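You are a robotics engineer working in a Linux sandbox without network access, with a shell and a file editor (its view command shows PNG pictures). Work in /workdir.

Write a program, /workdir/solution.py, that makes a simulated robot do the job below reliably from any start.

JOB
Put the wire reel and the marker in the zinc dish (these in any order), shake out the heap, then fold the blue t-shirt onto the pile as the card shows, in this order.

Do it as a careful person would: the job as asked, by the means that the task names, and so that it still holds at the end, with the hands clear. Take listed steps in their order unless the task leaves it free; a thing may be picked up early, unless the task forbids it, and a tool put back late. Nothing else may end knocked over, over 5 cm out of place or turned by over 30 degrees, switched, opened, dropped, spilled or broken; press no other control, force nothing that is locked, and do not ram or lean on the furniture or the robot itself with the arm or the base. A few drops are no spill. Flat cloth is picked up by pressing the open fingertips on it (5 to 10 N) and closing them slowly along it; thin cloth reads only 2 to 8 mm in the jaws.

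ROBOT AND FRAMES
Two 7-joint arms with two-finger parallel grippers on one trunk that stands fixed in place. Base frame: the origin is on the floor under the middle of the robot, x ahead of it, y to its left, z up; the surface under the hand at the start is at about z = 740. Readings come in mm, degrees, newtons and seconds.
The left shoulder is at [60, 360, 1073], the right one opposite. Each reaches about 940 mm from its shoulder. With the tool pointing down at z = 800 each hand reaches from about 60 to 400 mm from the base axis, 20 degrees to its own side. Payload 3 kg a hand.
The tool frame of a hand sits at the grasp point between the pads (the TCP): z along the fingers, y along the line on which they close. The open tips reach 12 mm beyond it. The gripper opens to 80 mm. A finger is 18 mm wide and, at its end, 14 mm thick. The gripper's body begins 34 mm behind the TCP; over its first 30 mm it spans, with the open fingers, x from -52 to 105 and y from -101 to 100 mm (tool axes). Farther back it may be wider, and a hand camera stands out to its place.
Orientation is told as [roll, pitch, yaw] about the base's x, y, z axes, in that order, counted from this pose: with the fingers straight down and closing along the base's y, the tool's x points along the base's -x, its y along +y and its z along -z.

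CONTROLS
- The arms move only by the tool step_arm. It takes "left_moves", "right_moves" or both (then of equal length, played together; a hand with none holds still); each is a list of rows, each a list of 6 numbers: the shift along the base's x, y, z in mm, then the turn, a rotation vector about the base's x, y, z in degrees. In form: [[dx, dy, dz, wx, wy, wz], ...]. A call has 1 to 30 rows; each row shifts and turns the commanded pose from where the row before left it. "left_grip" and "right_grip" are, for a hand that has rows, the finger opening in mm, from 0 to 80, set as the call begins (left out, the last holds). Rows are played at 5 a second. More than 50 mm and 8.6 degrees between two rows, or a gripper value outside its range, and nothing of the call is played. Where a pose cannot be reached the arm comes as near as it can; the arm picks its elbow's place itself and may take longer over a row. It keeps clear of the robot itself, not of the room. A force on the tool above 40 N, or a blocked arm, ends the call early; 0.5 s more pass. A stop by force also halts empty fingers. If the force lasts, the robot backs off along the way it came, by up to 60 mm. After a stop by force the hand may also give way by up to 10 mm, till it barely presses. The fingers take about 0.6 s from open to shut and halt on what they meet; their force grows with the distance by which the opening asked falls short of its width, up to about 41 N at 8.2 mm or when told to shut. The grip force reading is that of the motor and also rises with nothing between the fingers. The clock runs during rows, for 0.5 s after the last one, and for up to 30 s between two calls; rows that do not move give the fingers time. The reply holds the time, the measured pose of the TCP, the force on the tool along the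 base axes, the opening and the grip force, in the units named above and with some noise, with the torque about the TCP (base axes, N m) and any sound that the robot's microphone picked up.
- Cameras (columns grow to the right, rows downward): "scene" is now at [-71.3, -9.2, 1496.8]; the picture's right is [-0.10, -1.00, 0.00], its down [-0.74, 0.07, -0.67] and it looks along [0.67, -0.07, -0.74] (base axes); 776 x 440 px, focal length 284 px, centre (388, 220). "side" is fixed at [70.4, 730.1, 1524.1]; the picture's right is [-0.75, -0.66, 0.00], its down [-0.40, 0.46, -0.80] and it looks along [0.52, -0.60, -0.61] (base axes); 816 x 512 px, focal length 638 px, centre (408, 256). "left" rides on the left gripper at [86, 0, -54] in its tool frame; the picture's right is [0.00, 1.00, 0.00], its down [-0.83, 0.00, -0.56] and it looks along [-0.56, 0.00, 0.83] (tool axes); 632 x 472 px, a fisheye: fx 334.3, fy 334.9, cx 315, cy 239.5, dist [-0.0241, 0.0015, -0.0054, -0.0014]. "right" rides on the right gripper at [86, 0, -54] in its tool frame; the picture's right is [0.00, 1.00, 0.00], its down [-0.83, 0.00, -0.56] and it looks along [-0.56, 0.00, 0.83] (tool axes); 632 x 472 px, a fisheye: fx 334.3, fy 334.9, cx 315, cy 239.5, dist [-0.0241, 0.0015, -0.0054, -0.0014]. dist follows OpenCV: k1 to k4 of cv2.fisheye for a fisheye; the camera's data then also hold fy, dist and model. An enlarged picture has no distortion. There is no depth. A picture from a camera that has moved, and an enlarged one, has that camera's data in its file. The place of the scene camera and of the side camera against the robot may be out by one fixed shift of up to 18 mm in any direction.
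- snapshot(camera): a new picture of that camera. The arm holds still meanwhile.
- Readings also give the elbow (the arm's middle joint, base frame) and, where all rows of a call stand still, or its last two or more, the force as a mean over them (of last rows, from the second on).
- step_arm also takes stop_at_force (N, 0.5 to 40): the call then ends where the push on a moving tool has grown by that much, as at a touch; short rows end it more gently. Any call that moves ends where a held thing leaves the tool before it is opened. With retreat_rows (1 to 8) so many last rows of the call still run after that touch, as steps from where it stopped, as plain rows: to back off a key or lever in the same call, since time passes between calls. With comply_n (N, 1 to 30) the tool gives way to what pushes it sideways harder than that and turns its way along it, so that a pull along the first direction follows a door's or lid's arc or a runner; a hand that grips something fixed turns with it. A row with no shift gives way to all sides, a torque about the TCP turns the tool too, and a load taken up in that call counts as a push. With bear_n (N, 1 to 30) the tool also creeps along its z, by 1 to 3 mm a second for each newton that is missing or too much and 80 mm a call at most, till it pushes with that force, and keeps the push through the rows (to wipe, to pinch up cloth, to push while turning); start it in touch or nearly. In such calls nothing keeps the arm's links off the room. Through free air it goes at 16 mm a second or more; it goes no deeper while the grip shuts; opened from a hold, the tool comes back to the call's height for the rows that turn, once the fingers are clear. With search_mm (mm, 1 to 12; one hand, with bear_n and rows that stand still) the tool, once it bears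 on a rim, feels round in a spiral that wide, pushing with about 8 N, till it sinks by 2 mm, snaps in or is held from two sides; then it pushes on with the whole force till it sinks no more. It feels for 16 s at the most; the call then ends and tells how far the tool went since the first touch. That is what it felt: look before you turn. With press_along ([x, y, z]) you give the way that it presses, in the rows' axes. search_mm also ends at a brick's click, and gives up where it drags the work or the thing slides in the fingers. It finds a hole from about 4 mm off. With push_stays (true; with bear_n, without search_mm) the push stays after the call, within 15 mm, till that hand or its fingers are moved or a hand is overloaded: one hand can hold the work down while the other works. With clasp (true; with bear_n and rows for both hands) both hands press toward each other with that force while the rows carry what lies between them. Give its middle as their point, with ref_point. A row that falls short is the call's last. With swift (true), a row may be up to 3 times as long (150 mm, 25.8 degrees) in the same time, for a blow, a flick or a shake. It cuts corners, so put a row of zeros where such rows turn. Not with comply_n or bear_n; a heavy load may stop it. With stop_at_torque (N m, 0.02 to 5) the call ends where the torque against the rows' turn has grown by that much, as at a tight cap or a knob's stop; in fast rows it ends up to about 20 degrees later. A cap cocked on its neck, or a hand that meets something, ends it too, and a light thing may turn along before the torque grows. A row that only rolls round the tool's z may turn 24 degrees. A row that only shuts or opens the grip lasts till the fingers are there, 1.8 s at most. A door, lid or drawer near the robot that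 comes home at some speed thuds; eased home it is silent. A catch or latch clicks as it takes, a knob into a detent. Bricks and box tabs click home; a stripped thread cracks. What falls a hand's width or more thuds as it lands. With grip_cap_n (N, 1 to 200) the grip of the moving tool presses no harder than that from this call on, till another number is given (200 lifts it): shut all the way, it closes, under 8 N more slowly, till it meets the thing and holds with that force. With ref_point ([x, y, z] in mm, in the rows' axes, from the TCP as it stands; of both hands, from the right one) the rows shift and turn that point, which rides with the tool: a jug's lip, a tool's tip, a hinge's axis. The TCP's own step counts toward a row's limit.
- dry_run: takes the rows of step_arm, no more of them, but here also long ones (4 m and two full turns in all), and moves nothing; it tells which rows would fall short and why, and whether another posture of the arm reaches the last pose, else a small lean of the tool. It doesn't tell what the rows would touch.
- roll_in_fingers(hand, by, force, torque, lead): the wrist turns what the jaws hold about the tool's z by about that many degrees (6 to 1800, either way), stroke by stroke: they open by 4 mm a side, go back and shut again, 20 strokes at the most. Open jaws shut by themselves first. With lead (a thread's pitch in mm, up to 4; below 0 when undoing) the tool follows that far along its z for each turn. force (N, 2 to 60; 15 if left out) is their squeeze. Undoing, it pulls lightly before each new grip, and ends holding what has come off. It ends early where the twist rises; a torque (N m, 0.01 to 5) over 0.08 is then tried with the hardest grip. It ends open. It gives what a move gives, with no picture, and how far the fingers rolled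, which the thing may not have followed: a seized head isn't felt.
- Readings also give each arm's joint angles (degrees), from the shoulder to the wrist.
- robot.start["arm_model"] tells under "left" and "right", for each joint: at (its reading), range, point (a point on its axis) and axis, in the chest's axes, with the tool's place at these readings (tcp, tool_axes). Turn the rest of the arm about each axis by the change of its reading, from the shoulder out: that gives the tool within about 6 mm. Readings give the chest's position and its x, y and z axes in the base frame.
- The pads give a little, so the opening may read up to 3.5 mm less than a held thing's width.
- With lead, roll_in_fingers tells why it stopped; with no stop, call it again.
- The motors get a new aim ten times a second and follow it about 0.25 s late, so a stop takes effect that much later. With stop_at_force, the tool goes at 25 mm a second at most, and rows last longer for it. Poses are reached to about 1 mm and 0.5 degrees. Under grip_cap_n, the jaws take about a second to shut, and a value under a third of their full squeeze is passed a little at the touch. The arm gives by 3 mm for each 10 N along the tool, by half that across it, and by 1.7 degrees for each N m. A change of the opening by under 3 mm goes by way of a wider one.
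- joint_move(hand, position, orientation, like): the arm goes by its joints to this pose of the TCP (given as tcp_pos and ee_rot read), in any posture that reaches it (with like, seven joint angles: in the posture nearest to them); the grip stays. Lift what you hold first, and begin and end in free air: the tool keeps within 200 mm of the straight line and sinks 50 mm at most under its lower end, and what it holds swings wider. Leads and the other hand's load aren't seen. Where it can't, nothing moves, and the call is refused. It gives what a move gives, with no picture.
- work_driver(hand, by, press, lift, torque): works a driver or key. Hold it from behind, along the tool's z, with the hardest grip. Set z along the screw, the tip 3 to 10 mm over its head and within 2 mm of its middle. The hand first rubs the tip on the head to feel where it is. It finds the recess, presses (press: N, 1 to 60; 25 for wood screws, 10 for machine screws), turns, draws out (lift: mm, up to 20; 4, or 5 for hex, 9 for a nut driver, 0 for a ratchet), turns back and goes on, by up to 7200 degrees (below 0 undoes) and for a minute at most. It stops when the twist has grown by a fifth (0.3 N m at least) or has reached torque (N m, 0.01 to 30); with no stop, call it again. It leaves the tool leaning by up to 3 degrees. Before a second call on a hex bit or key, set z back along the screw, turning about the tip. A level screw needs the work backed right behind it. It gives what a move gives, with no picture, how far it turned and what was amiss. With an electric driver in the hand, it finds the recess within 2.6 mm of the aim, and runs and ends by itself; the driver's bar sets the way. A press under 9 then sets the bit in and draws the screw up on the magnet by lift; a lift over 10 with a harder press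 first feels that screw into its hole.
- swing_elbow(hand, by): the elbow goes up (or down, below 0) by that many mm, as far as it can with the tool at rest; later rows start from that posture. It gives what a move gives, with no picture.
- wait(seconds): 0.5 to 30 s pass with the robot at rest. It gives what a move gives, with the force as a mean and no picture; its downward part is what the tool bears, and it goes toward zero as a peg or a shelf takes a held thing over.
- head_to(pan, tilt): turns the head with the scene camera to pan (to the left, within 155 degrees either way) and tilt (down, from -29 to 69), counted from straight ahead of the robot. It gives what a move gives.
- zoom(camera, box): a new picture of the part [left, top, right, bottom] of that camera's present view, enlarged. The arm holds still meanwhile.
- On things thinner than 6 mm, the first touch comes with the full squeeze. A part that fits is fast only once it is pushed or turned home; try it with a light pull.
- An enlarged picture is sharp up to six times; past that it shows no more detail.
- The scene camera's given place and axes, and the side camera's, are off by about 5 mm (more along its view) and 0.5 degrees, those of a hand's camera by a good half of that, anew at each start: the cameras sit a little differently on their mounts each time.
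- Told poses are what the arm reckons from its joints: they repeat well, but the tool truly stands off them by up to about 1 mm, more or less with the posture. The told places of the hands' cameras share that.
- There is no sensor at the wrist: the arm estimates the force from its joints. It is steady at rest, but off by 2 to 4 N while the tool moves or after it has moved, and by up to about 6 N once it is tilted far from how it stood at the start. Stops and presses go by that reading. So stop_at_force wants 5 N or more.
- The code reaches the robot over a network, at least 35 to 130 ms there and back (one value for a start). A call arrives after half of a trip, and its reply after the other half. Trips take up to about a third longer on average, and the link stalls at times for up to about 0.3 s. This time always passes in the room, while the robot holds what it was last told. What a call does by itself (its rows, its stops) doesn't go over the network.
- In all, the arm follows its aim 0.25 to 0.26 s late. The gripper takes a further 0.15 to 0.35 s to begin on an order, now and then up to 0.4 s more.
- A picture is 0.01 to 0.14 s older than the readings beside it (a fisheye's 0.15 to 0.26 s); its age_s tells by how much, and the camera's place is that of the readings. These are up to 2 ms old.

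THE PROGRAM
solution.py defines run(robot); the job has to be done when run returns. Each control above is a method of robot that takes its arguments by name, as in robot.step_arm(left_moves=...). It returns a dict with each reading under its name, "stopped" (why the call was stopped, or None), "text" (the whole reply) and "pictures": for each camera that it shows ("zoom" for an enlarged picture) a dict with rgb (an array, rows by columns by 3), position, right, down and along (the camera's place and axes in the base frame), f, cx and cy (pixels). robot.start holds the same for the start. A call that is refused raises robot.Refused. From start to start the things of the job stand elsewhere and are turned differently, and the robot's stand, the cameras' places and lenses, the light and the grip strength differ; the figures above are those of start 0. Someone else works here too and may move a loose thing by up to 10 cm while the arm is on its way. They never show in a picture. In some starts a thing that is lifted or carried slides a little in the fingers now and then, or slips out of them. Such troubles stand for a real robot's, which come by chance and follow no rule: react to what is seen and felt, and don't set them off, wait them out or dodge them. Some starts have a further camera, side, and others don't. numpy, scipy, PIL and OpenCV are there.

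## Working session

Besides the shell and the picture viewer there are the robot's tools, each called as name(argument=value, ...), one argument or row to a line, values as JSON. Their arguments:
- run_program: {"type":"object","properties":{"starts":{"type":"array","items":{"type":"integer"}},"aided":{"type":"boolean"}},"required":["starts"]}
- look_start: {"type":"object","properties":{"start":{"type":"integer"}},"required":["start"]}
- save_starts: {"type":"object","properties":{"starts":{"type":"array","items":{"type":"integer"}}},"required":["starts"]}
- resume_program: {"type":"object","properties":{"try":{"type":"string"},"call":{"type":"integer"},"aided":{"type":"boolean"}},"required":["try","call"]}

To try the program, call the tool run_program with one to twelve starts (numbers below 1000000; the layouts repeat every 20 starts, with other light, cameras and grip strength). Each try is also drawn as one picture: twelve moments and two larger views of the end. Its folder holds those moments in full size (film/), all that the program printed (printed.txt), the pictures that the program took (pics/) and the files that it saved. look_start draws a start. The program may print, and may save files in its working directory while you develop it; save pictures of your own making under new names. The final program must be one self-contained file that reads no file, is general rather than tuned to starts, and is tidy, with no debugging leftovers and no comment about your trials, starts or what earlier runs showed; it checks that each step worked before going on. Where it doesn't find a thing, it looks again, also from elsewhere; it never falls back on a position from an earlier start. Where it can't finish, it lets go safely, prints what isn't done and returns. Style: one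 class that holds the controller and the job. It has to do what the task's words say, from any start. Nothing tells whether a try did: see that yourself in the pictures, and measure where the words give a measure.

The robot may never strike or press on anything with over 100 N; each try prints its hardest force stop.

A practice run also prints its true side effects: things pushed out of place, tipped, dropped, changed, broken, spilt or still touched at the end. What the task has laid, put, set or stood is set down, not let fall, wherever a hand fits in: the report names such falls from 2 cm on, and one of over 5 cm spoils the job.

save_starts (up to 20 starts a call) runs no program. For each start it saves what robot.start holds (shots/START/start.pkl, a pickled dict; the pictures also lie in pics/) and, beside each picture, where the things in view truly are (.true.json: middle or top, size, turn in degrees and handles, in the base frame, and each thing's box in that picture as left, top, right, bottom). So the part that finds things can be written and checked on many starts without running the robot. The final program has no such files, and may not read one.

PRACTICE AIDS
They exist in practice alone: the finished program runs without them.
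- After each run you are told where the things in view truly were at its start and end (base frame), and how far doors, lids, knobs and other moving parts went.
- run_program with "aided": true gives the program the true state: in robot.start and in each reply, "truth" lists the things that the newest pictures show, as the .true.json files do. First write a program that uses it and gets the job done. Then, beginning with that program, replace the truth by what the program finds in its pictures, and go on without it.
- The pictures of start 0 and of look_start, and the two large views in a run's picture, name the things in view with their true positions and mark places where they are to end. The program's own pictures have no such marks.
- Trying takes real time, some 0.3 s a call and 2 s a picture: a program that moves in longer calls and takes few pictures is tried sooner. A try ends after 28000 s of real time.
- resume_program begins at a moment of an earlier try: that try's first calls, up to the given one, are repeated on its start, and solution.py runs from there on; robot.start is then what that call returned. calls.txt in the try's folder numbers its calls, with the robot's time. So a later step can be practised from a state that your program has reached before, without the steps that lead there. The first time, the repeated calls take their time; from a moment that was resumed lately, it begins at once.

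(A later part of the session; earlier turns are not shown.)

run_program(
  starts=[18,7,5,17,0,8,2,3,15,10,1,4],
  aided=true,
)

```text
start 18: the program ran to its end; ended at 297 s after 189 calls; force stops 0; side effects: work shirt is still touched; picture: runs/027_start18/film.png
truly, at the start (base frame, mm): wire reel middle [386.0, 72.0, 754.0], turned 49.0 degrees; odds dish top [763.0, -625.0, 744.0], turned -90.0 degrees; marker middle [469.0, -391.0, 749.0], turned 72.0 degrees; blue t-shirt middle [541.0, -136.0, 784.0], its own corners (two of the hem, then the upper outer ends) [[533.0, -43.0, 743.0], [559.0, -147.0, 742.0], [415.0, -56.0, 752.0], [600.0, -68.0, 741.0]], the middle of its top edge [509.0, -246.0, 744.0], 12% lying open; red towel middle [677.0, 370.0, 760.0], its own corners [[638.0, 365.0, 741.0], [599.0, 300.0, 762.0], [626.0, 327.0, 772.0], [707.0, 493.0, 741.0]], 25% lying open
truly, at the end (base frame, mm): wire reel middle [786.0, -626.0, 758.0], turned 45.0 degrees; odds dish top [763.0, -625.0, 744.0], turned -90.0 degrees; marker middle [731.0, -626.0, 753.0], turned -90.0 degrees; blue t-shirt middle [498.0, -5.0, 745.0], its own corners (two of the hem, then the upper outer ends) [[850.0, 229.0, 742.0], [855.0, -250.0, 743.0], [368.0, -295.0, 749.0], [336.0, 265.0, 742.0]], the middle of its top edge [240.0, -8.0, 763.0], 88% lying open; wing nut middle [426.0, 539.0, 759.0], turned -50.0 degrees; clamp strap middle [503.0, 539.0, 756.0], turned 2.0 degrees; red towel middle [677.0, 370.0, 760.0], its own corners [[638.0, 365.0, 741.0], [596.0, 303.0, 756.0], [626.0, 326.0, 772.0], [707.0, 493.0, 741.0]], 25% lying open; wing nut middle [426.0, 614.0, 759.0], turned -70.0 degrees
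the shirt does not hang open

start 7: the program ran to its end; ended at 414 s after 275 calls; force stops 5, the hardest at 40 N; side effects: none; picture: runs/027_start7/film.png
truly, at the start (base frame, mm): wire reel middle [416.0, 174.0, 754.0], turned 64.0 degrees; odds dish top [763.0, -525.0, 744.0], turned -90.0 degrees; marker middle [474.0, -283.0, 749.0], turned 51.0 degrees; blue t-shirt middle [496.0, -53.0, 784.0], its own corners (two of the hem, then the upper outer ends) [[503.0, -147.0, 743.0], [477.0, -43.0, 742.0], [621.0, -134.0, 752.0], [436.0, -122.0, 741.0]], the middle of its top edge [527.0, 56.0, 744.0], 12% lying open; red towel middle [677.0, 470.0, 760.0], its own corners [[639.0, 465.0, 741.0], [599.0, 400.0, 762.0], [626.0, 426.0, 772.0], [707.0, 592.0, 741.0]], 25% lying open; bent rod middle [625.0, 632.0, 762.0], turned -88.0 degrees
truly, at the end (base frame, mm): wire reel middle [789.0, -529.0, 758.0], turned 61.0 degrees; odds dish top [761.0, -525.0, 744.0], turned -90.0 degrees; marker middle [733.0, -531.0, 753.0], turned 90.0 degrees; blue t-shirt middle [437.0, -557.0, 793.0], its own corners (two of the hem, then the upper outer ends) [[519.0, -463.0, 789.0], [543.0, -670.0, 788.0], [488.0, -585.0, 796.0], [472.0, -534.0, 796.0]], the middle of its top edge [643.0, -559.0, 781.0], 32% lying open

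start 5: the program ran to its end; ended at 370 s after 236 calls; force stops 3, the hardest at 40 N; side effects: work shirt is still touched; picture: runs/027_start5/film.png
truly, at the start (base frame, mm): wire reel middle [431.0, 153.0, 754.0], turned 69.0 degrees; odds dish top [763.0, -525.0, 744.0], turned -90.0 degrees; marker middle [397.0, -280.0, 749.0], turned 59.0 degrees; blue t-shirt middle [541.0, -36.0, 784.0], its own corners (two of the hem, then the upper outer ends) [[533.0, 57.0, 743.0], [559.0, -47.0, 742.0], [415.0, 44.0, 752.0], [600.0, 32.0, 741.0]], the middle of its top edge [509.0, -146.0, 744.0], 12% lying open; red towel middle [677.0, 470.0, 760.0], its own corners [[638.0, 465.0, 741.0], [599.0, 400.0, 762.0], [626.0, 427.0, 772.0], [707.0, 593.0, 741.0]], 25% lying open
truly, at the end (base frame, mm): wire reel middle [786.0, -528.0, 758.0], turned 62.0 degrees; odds dish top [763.0, -525.0, 744.0], turned -90.0 degrees; marker middle [732.0, -527.0, 753.0], turned 90.0 degrees; blue t-shirt middle [523.0, -105.0, 1287.0], its own corners (two of the hem, then the upper outer ends) [[536.0, 308.0, 1386.0], [499.0, 56.0, 1019.0], [550.0, -252.0, 1266.0], [550.0, -144.0, 1068.0]], the middle of its top edge [539.0, -252.0, 1381.0], 13% lying open

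start 17: the program ran to its end; ended at 420 s after 270 calls; force stops 2, the hardest at 40 N; side effects: none; picture: runs/027_start17/film.png
truly, at the start (base frame, mm): wire reel middle [447.0, 187.0, 754.0], turned 108.0 degrees; odds dish top [763.0, -525.0, 744.0], turned -90.0 degrees; marker middle [446.0, -284.0, 749.0], turned 93.0 degrees; blue t-shirt middle [496.0, -53.0, 784.0], its own corners (two of the hem, then the upper outer ends) [[503.0, -147.0, 743.0], [477.0, -43.0, 742.0], [621.0, -133.0, 752.0], [436.0, -122.0, 741.0]], the middle of its top edge [527.0, 56.0, 744.0], 12% lying open; red towel middle [677.0, 470.0, 760.0], its own corners [[638.0, 465.0, 741.0], [599.0, 400.0, 762.0], [626.0, 427.0, 772.0], [707.0, 593.0, 741.0]], 25% lying open
truly, at the end (base frame, mm): wire reel middle [788.0, -522.0, 758.0], turned 107.0 degrees; odds dish top [763.0, -525.0, 744.0], turned -90.0 degrees; marker middle [731.0, -522.0, 753.0], turned 90.0 degrees; blue t-shirt middle [425.0, -572.0, 789.0], its own corners (two of the hem, then the upper outer ends) [[530.0, -390.0, 758.0], [533.0, -686.0, 791.0], [497.0, -646.0, 792.0], [477.0, -557.0, 784.0]], the middle of its top edge [631.0, -582.0, 781.0], 33% lying open

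start 0: the program ran to its end; ended at 416 s after 259 calls; force stops 2, the hardest at 40 N; side effects: none; picture: runs/027_start0/film.png
truly, at the start (base frame, mm): wire reel middle [384.0, 66.0, 754.0], turned 73.0 degrees; odds dish top [763.0, -625.0, 744.0], turned -90.0 degrees; marker middle [492.0, -398.0, 749.0], turned 52.0 degrees; blue t-shirt middle [496.0, -153.0, 784.0], its own corners (two of the hem, then the upper outer ends) [[503.0, -247.0, 743.0], [477.0, -143.0, 742.0], [621.0, -234.0, 752.0], [436.0, -222.0, 741.0]], the middle of its top edge [527.0, -44.0, 744.0], 12% lying open; red towel middle [677.0, 370.0, 760.0], its own corners [[639.0, 365.0, 741.0], [599.0, 300.0, 762.0], [626.0, 326.0, 772.0], [707.0, 492.0, 741.0]], 25% lying open; clamp strap middle [503.0, 539.0, 756.0], turned 2.0 degrees; wing nut middle [426.0, 539.0, 759.0], turned -50.0 degrees; bent rod middle [625.0, 532.0, 762.0], turned -88.0 degrees
truly, at the end (base frame, mm): wire reel middle [784.0, -627.0, 758.0], turned 69.0 degrees; odds dish top [763.0, -625.0, 744.0], turned -90.0 degrees; marker middle [732.0, -622.0, 753.0], turned -91.0 degrees; blue t-shirt middle [452.0, -671.0, 794.0], its own corners (two of the hem, then the upper outer ends) [[547.0, -573.0, 790.0], [566.0, -767.0, 789.0], [507.0, -730.0, 793.0], [503.0, -610.0, 785.0]], the middle of its top edge [653.0, -683.0, 781.0], 31% lying open

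start 8: the program ran to its end; ended at 425 s after 288 calls; force stops 3, the hardest at 40 N; side effects: none; picture: runs/027_start8/film.png
truly, at the start (base frame, mm): wire reel middle [414.0, 55.0, 754.0], turned 66.0 degrees; odds dish top [763.0, -625.0, 744.0], turned -90.0 degrees; marker middle [478.0, -376.0, 749.0], turned 88.0 degrees; blue t-shirt middle [496.0, -153.0, 784.0], its own corners (two of the hem, then the upper outer ends) [[503.0, -247.0, 743.0], [477.0, -143.0, 742.0], [621.0, -234.0, 752.0], [436.0, -222.0, 741.0]], the middle of its top edge [527.0, -44.0, 744.0], 12% lying open; red towel middle [677.0, 370.0, 760.0], its own corners [[639.0, 365.0, 741.0], [599.0, 300.0, 762.0], [626.0, 326.0, 772.0], [707.0, 492.0, 741.0]], 25% lying open
truly, at the end (base frame, mm): wire reel middle [785.0, -632.0, 758.0], turned 57.0 degrees; odds dish top [763.0, -625.0, 744.0], turned -90.0 degrees; marker middle [731.0, -630.0, 753.0], turned -90.0 degrees; blue t-shirt middle [463.0, -675.0, 791.0], its own corners (two of the hem, then the upper outer ends) [[529.0, -514.0, 742.0], [556.0, -816.0, 791.0], [536.0, -728.0, 789.0], [558.0, -643.0, 780.0]], the middle of its top edge [665.0, -673.0, 775.0], 34% lying open

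start 2: the program ran to its end; ended at 400 s after 249 calls; force stops 3, the hardest at 40 N; side effects: none; picture: runs/027_start2/film.png
truly, at the start (base frame, mm): wire reel middle [415.0, 139.0, 754.0], turned 75.0 degrees; odds dish top [763.0, -525.0, 744.0], turned -90.0 degrees; marker middle [479.0, -296.0, 749.0], turned 60.0 degrees; blue t-shirt middle [541.0, -36.0, 784.0], its own corners (two of the hem, then the upper outer ends) [[533.0, 57.0, 743.0], [559.0, -47.0, 742.0], [415.0, 44.0, 752.0], [600.0, 32.0, 741.0]], the middle of its top edge [509.0, -146.0, 744.0], 12% lying open; red towel middle [677.0, 470.0, 760.0], its own corners [[638.0, 465.0, 741.0], [599.0, 400.0, 762.0], [626.0, 427.0, 772.0], [707.0, 593.0, 741.0]], 25% lying open
truly, at the end (base frame, mm): wire reel middle [789.0, -522.0, 758.0], turned 69.0 degrees; odds dish top [762.0, -525.0, 744.0], turned -90.0 degrees; marker middle [730.0, -513.0, 753.0], turned 90.0 degrees; blue t-shirt middle [445.0, -572.0, 792.0], its own corners (two of the hem, then the upper outer ends) [[562.0, -485.0, 782.0], [575.0, -711.0, 791.0], [462.0, -607.0, 784.0], [532.0, -491.0, 790.0]], the middle of its top edge [636.0, -571.0, 792.0], 31% lying open

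start 3: the program ran to its end; ended at 438 s after 288 calls; force stops 3, the hardest at 40 N; side effects: none; picture: runs/027_start3/film.png
truly, at the start (base frame, mm): wire reel middle [459.0, 185.0, 754.0], turned 94.0 degrees; odds dish top [763.0, -525.0, 744.0], turned -90.0 degrees; marker middle [465.0, -300.0, 749.0], turned 72.0 degrees; blue t-shirt middle [541.0, -36.0, 784.0], its own corners (two of the hem, then the upper outer ends) [[533.0, 57.0, 743.0], [559.0, -47.0, 742.0], [415.0, 44.0, 752.0], [600.0, 32.0, 741.0]], the middle of its top edge [509.0, -146.0, 744.0], 12% lying open; red towel middle [677.0, 470.0, 760.0], its own corners [[638.0, 465.0, 741.0], [599.0, 400.0, 762.0], [626.0, 427.0, 772.0], [707.0, 593.0, 741.0]], 25% lying open; bent rod middle [624.0, 632.0, 762.0], turned -88.0 degrees; clamp strap middle [503.0, 639.0, 756.0], turned 2.0 degrees; wing nut middle [426.0, 639.0, 759.0], turned -50.0 degrees; bent rod middle [624.0, 714.0, 762.0], turned -92.0 degrees; clamp strap middle [503.0, 714.0, 756.0], turned -3.0 degrees; rod board middle [551.0, 714.0, 749.0], turned -90.0 degrees; wing nut middle [426.0, 714.0, 759.0], turned -70.0 degrees
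truly, at the end (base frame, mm): wire reel middle [788.0, -523.0, 758.0], turned 99.0 degrees; odds dish top [763.0, -525.0, 744.0], turned -90.0 degrees; marker middle [732.0, -519.0, 753.0], turned 90.0 degrees; blue t-shirt middle [447.0, -583.0, 794.0], its own corners (two of the hem, then the upper outer ends) [[524.0, -486.0, 795.0], [555.0, -707.0, 801.0], [491.0, -600.0, 800.0], [552.0, -495.0, 780.0]], the middle of its top edge [659.0, -593.0, 782.0], 31% lying open
the shirt slipped out or the hand met something

start 15: the program ran to its end; ended at 405 s after 273 calls; force stops 5, the hardest at 40 N; side effects: none; picture: runs/027_start15/film.png
truly, at the start (base frame, mm): wire reel middle [453.0, 192.0, 754.0], turned 119.0 degrees; odds dish top [763.0, -525.0, 744.0], turned -90.0 degrees; marker middle [376.0, -295.0, 749.0], turned 79.0 degrees; blue t-shirt middle [496.0, -53.0, 784.0], its own corners (two of the hem, then the upper outer ends) [[503.0, -147.0, 743.0], [477.0, -43.0, 742.0], [621.0, -133.0, 752.0], [436.0, -122.0, 741.0]], the middle of its top edge [527.0, 56.0, 744.0], 12% lying open; red towel middle [677.0, 470.0, 760.0], its own corners [[638.0, 465.0, 741.0], [599.0, 400.0, 762.0], [626.0, 427.0, 772.0], [707.0, 593.0, 741.0]], 25% lying open
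truly, at the end (base frame, mm): wire reel middle [789.0, -532.0, 758.0], turned 120.0 degrees; odds dish top [763.0, -525.0, 744.0], turned -90.0 degrees; marker middle [731.0, -525.0, 753.0], turned 89.0 degrees; blue t-shirt middle [438.0, -576.0, 796.0], its own corners (two of the hem, then the upper outer ends) [[568.0, -486.0, 792.0], [548.0, -744.0, 769.0], [495.0, -596.0, 789.0], [470.0, -500.0, 811.0]], the middle of its top edge [609.0, -572.0, 788.0], 28% lying open

start 10: the program ran to its end; ended at 305 s after 183 calls; force stops 0; side effects: work shirt is still touched; picture: runs/027_start10/film.png
truly, at the start (base frame, mm): wire reel middle [439.0, 192.0, 754.0], turned 117.0 degrees; odds dish top [763.0, -525.0, 744.0], turned -90.0 degrees; marker middle [451.0, -275.0, 749.0], turned 87.0 degrees; blue t-shirt middle [541.0, -36.0, 784.0], its own corners (two of the hem, then the upper outer ends) [[533.0, 57.0, 743.0], [559.0, -47.0, 742.0], [415.0, 44.0, 752.0], [600.0, 32.0, 741.0]], the middle of its top edge [509.0, -146.0, 744.0], 12% lying open; red towel middle [677.0, 470.0, 760.0], its own corners [[638.0, 465.0, 741.0], [599.0, 400.0, 762.0], [626.0, 427.0, 772.0], [707.0, 593.0, 741.0]], 25% lying open
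truly, at the end (base frame, mm): wire reel middle [792.0, -528.0, 758.0], turned 116.0 degrees; odds dish top [763.0, -525.0, 744.0], turned -90.0 degrees; marker middle [734.0, -526.0, 753.0], turned 90.0 degrees; blue t-shirt middle [458.0, 11.0, 745.0], its own corners (two of the hem, then the upper outer ends) [[291.0, -395.0, 743.0], [582.0, -77.0, 742.0], [315.0, 362.0, 773.0], [751.0, -150.0, 741.0]], the middle of its top edge [632.0, 211.0, 742.0], 67% lying open; zinc dish middle [763.0, -525.0, 753.0], turned -90.0 degrees; folding card middle [938.0, -525.0, 873.0], turned -90.0 degrees

start 1: the program ran to its end; ended at 424 s after 272 calls; force stops 2, the hardest at 40 N; side effects: none; picture: runs/027_start1/film.png
truly, at the start (base frame, mm): wire reel middle [412.0, 139.0, 754.0], turned 101.0 degrees; odds dish top [763.0, -525.0, 744.0], turned -90.0 degrees; marker middle [460.0, -288.0, 749.0], turned 57.0 degrees; blue t-shirt middle [496.0, -53.0, 784.0], its own corners (two of the hem, then the upper outer ends) [[503.0, -147.0, 743.0], [477.0, -43.0, 742.0], [621.0, -134.0, 752.0], [436.0, -122.0, 741.0]], the middle of its top edge [527.0, 56.0, 744.0], 12% lying open; red towel middle [677.0, 470.0, 760.0], its own corners [[639.0, 465.0, 741.0], [599.0, 400.0, 762.0], [626.0, 426.0, 772.0], [707.0, 592.0, 741.0]], 25% lying open
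truly, at the end (base frame, mm): wire reel middle [777.0, -529.0, 758.0], turned 17.0 degrees; odds dish top [756.0, -525.0, 744.0], turned -90.0 degrees; marker middle [718.0, -523.0, 753.0], turned 91.0 degrees; blue t-shirt middle [412.0, -546.0, 791.0], its own corners (two of the hem, then the upper outer ends) [[559.0, -403.0, 772.0], [530.0, -740.0, 742.0], [459.0, -557.0, 786.0], [446.0, -425.0, 798.0]], the middle of its top edge [602.0, -550.0, 781.0], 31% lying open

start 4: the program crashed; ended at 75 s after 51 calls; force stops 0; side effects: wire reel was dropped, not set down; picture: runs/027_start4/film.png
truly, at the start (base frame, mm): wire reel middle [457.0, -33.0, 754.0], turned 98.0 degrees; odds dish top [763.0, -725.0, 744.0], turned -90.0 degrees; marker middle [430.0, -502.0, 749.0], turned 76.0 degrees; blue t-shirt middle [496.0, -253.0, 784.0], its own corners (two of the hem, then the upper outer ends) [[503.0, -347.0, 743.0], [477.0, -243.0, 742.0], [621.0, -334.0, 752.0], [436.0, -322.0, 741.0]], the middle of its top edge [527.0, -144.0, 744.0], 12% lying open; red towel middle [677.0, 270.0, 760.0], its own corners [[639.0, 265.0, 741.0], [599.0, 200.0, 762.0], [626.0, 226.0, 772.0], [707.0, 392.0, 741.0]], 25% lying open; bent rod middle [625.0, 432.0, 762.0], turned -88.0 degrees; clamp strap middle [503.0, 439.0, 756.0], turned 2.0 degrees; bent rod middle [625.0, 514.0, 762.0], turned -92.0 degrees; wing nut middle [426.0, 439.0, 759.0], turned -50.0 degrees
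truly, at the end (base frame, mm): wire reel middle [1023.0, -426.0, 764.0], turned 3.0 degrees; odds dish top [747.0, -680.0, 744.0], turned -110.0 degrees; marker middle [430.0, -502.0, 749.0], turned 76.0 degrees; blue t-shirt middle [496.0, -253.0, 784.0], its own corners (two of the hem, then the upper outer ends) [[503.0, -347.0, 743.0], [477.0, -243.0, 742.0], [621.0, -334.0, 752.0], [436.0, -322.0, 741.0]], the middle of its top edge [527.0, -144.0, 744.0], 12% lying open; folding card middle [947.0, -726.0, 873.0], turned -92.0 degrees; zinc dish middle [747.0, -680.0, 753.0], turned -110.0 degrees
Traceback (most recent call last):
  File "solution.py", line 1135, in run
    j.survey(j.clear_table());y=None
             ~~~~~~~~~~~~~^^
  File "solution.py", line 657, in clear_table
    if self.pick(name, point + [0, 0, 4 * in_dish], angle, 18 if in_dish else 60) and not self.put_in_dish(name, dish):
       ~~~~~~~~~^^^^^^^^^^^^^^^^^^^^^^^^^^^^^^^^^^^^^^^^^^^^^^^^^^^^^^^^^^^^^^^^^
  File "solution.py", line 600, in pick
    found = find_thing(name, *self.top_view([self.peek('right', point, point[2] + 150, yaw)], point[2] + 5))
                              ~~~~~~~~~~~~~^^^^^^^^^^^^^^^^^^^^^^^^^^^^^^^^^^^^^^^^^^^^^^^^^^^^^^^^^^^^^^^^
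  File "solution.py", line 456, in top_view
    wood, shirt = np.percentile(blue[on_table], [25, 97])
                  ~~~~~~~~~~~~~^^^^^^^^^^^^^^^^^^^^^^^^^^
IndexError: index -1 is out of bounds for axis 0 with size 0
```

```bash
cd /workdir/runs; cut -c1-210 027_start4/log.txt | head -90; for s in 18 7 5 17 0 8 2 3 15 10 1; do echo "== $s $(grep VAR 027_start$s/log.txt) $(grep -c 'fits' 027_start$s/log.txt) $(grep -B3 '^FLAT' 027_start$s/log.txt | grep -o '^#[0-9]* t[0-9.|]*' | tail -1) $(grep -o '^#[0-9]* t[0-9.|]*' 027_start$s/log.txt | tail -1) $(grep 'FAILED\|TIMEOUT\|DONE' 027_start$s/log.txt | tr '\n' ';')"; done
```

```text
VAR (12, 170, 230) 30 3
#1 t2.0|2 rest<overlook 6  l:329,210,1399 F1,-1,-1 w79.9 r[0,0,0] q[14,-34,8,100,5,113,23] r:331,-210,1400 F0,0,-1 w79.9 r[0,0,0] q[7,-34,12,100,7,113,20]
#2 t0.0|5 overlook<search snapshot left
     shirt 503,-347,743 477,-243,742 621,-334,752 436,-322,741 527,-144,744 top 884 open 0.12
#3 t0.0|6 overlook<search snapshot right
#4 t5.2|10 peek<clear_table 7  r:723,-725,1060 F0,-1,1 w79.9 r[-2,-3,0] q[-17,40,-18,64,12,74,-34]
#5 t0.0|12 peek<clear_table snapshot right
#6 t8.4|15 rest<overlook 8  l:331,210,1401 F-1,-2,-1 w79.9 r[0,0,0] q[14,-33,8,100,5,113,23] r:330,-210,1400 F0,-2,-1 w79.9 r[0,0,0] q[9,-34,11,100,6,113,21]
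#7 t0.0|18 overlook<search snapshot left
#8 t0.0|19 overlook<search snapshot right
   thing wire reel [449, -31, 754] 29.54 [755, -728] 90
#9 t10.2|21 pick<clear_table 4  r:448,-32,1001 F-1,-1,1 w79.9 r[0,0,0] q[9,-2,31,131,1,51,40]
#10 t11.2|23 peek<pick 2  r:471,-31,902 F0,-1,-1 w79.9 r[0,0,0] q[10,12,28,132,-10,37,46]
#11 t0.0|25 peek<pick snapshot right
#12 t12.7|27 pick<clear_table 3  r:454,-33,788 F-1,-2,1 w79.9 r[0,0,0] q[17,27,19,133,-23,23,56]
#13 t14.7|28 pick<clear_table 5  r:454,-34,754 F-1,-1,0 w79.9 r[0,0,0] q[20,32,16,131,-26,20,58]
#14 t16.4|30 pick<clear_table 1  r:454,-34,754 F0,-1,0 w46.9 r[0,0,0] q[20,32,16,131,-26,20,58]
#15 t20.2|35 carried<put_in_dish 13  r:754,-558,800 F0,-1,-1 w0.0 r[-7,-13,1] q[-19,46,3,96,-12,25,-7]
     ! stopped in row 13 (right hand): the held thing left the tool; the commanded pose is now the measured one
#16 t21.5|36 let_go<put_in_dish 1  r:754,-558,800 F0,-1,-1 w59.4 r[-7,-13,1] q[-19,46,3,96,-12,25,-7]
#17 t22.4|38 let_go<put_in_dish 1  r:753,-558,889 F1,-1,0 w59.4 r[0,0,0] q[-22,42,8,84,-6,54,-12]
#18 t25.2|40 rest<overlook 8  l:330,211,1400 F0,-1,-1 w79.9 r[0,0,0] q[14,-33,8,100,5,113,23] r:331,-211,1400 F0,0,0 w79.9 r[0,0,0] q[-11,-37,20,99,13,115,11]
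#19 t0.0|42 overlook<search snapshot left
#20 t0.0|44 overlook<search snapshot right
   thing wire reel [787, -575, 754] -71.22 [755, -728] 90
#21 t28.5|47 pick<clear_table 6  r:786,-574,1000 F-1,0,0 w79.9 r[0,-2,0] q[-20,42,6,67,-4,69,-14]
#22 t29.7|49 peek<pick 2  r:808,-574,904 F1,-1,0 w79.9 r[-1,-4,0] q[-21,51,8,67,-7,59,-13]
#23 t0.0|51 peek<pick snapshot right
#24 t31.3|52 pick<clear_table 3  r:788,-575,786 F1,-1,-1 w79.9 r[0,0,0] q[-21,60,6,67,-7,53,-13]
#25 t33.2|54 pick<clear_table 4  r:788,-574,755 F0,-1,0 w79.9 r[0,0,0] q[-21,64,6,65,-7,51,-14]
#26 t34.8|56 pick<clear_table 1  r:788,-574,755 F-1,-2,0 w0.0 r[0,0,0] q[-21,64,6,65,-7,51,-14]
#27 t36.3|57 let_go<pick 1  r:788,-574,755 F0,-2,0 w79.9 r[0,0,0] q[-21,64,6,65,-7,51,-14]
#28 t37.1|58 let_go<pick 1  r:787,-573,842 F0,-1,-2 w79.9 r[0,0,0] q[-21,54,7,70,-6,57,-14]
#29 t39.7|61 rest<overlook 8  l:329,211,1401 F0,-2,1 w79.9 r[0,0,0] q[14,-34,8,100,5,113,23] r:330,-210,1403 F0,-2,0 w79.9 r[0,0,0] q[-11,-36,20,99,13,115,12]
#30 t0.0|63 overlook<search snapshot left
#31 t0.0|64 overlook<search snapshot right
   thing wire reel [810, -612, 754] -53.68 [755, -728] 90
#32 t42.7|68 pick<clear_table 6  r:810,-611,1002 F1,0,0 w79.9 r[-2,-7,0] q[-21,47,5,61,-4,65,-17]
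#33 t43.9|69 peek<pick 2  r:831,-614,902 F-1,-1,-1 w79.9 r[-3,-10,0] q[-20,56,4,60,-4,54,-16]
#34 t0.0|72 peek<pick snapshot right
#35 t45.6|73 pick<clear_table 3  r:813,-611,792 F-1,-1,0 w79.9 r[-3,-9,0] q[-22,62,5,66,-7,42,-16]
#36 t47.6|77 pick<clear_table 5  r:812,-612,760 F0,0,1 w79.9 r[-3,-9,0] q[-22,66,5,64,-7,41,-16]
#37 t53.2|83 pick<clear_table 1  r:812,-612,760 F0,0,3 w51.2 r[-3,-9,0] q[-22,66,5,64,-6,41,-16]
#38 t54.9|86 carried<put_in_dish 4  r:755,-558,804 F-1,-1,-1 w0.0 r[-6,-13,1] q[-18,46,2,96,-10,25,-8]
#39 t56.3|88 let_go<put_in_dish 1  r:754,-557,804 F-1,-2,-1 w64.0 r[-6,-13,1] q[-18,46,2,96,-10,25,-8]
#40 t58.0|90 let_go<put_in_dish 1  r:754,-556,892 F0,0,0 w64.0 r[0,0,0] q[-20,42,6,83,-5,55,-13]
#41 t61.2|93 rest<overlook 8  l:329,210,1400 F1,-1,0 w79.9 r[0,0,0] q[14,-33,8,100,5,113,23] r:330,-211,1401 F-1,0,0 w79.9 r[0,0,0] q[-9,-37,20,100,13,115,12]
#42 t0.0|96 overlook<search snapshot left
#43 t0.0|97 overlook<search snapshot right
#44 t64.2|101 peek<clear_table 6  r:714,-682,1060 F0,0,0 w79.9 r[0,0,0] q[-25,35,-2,70,1,75,-27]
#45 t0.0|102 peek<clear_table snapshot right
#46 t67.2|106 rest<overlook 7  l:330,210,1400 F0,-1,0 w79.9 r[0,0,0] q[14,-33,8,100,5,113,23] r:330,-210,1400 F0,-1,0 w79.9 r[0,0,0] q[-9,-37,19,100,12,115,12]
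#47 t0.0|109 overlook<search snapshot left
#48 t0.0|111 overlook<search snapshot right
   thing wire reel [1015, -414, 754] 0.04 [742, -682] 75
#49 t72.2|117 pick<clear_table 6  r:864,-368,1089 F-2,-2,1 w79.9 r[-26,-83,23] q[-122,-99,82,92,163,33,-68]
     ! right hand out of reach, approached as far as the arm can: row 5 (row 5: joint 2, 5 at its end (1 is at the shoulder); short by 44.0 mm and 6.0 degrees)
#50 t74.4|119 peek<pick 3  r:991,-402,952 F0,-3,0 w79.9 r[-6,-65,4] q[-164,-99,87,27,120,20,-29]
     ! right hand out of reach, approached as far as the arm can: row 2 (row 2: joint 1, 2 at its end (1 is at the shoulder); short by 68.0 mm and 7.0 degrees)
#51 t0.0|121 peek<pick snapshot right
== 18 VAR (20, 210, 255) 30 3 4  #189 t296.6|5301 FAILED the shirt does not hang open;TIMEOUT;
== 7 VAR (12, 170, 230) 42 3 4 #116 t0.0|2742 #275 t0.0|5439 DONE;
== 5 VAR (20, 210, 255) 0 3 3 #92 t0.0|1866 #236 t369.8|5170 DONE;FAILED the shirt slipped out or the hand met something;
== 17 VAR (12, 170, 230) 30 1 4 #120 t0.0|2898 #270 t0.0|5508 DONE;
== 0 VAR (20, 210, 255) 42 1 4 #117 t0.0|2849 #259 t0.0|5585 DONE;
== 8 VAR (12, 170, 230) 30 1 4 #116 t0.0|2626 #288 t0.0|5537 DONE;
== 2 VAR (20, 210, 255) 30 1 3 #94 t0.0|2237 #249 t0.0|5162 DONE;
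== 3 VAR (12, 170, 230) 42 1 5 #151 t0.0|3367 #288 t0.0|5665 FAILED the shirt slipped out or the hand met something;DONE;
== 15 VAR (20, 210, 255) 0 1 4 #116 t0.0|2705 #273 t0.0|5376 DONE;
== 10 VAR (12, 170, 230) 30 3 4  #183 t304.9|5201 TIMEOUT;
== 1 VAR (20, 210, 255) 42 3 4 #127 t0.0|2835 #272 t0.0|5585 DONE;
```

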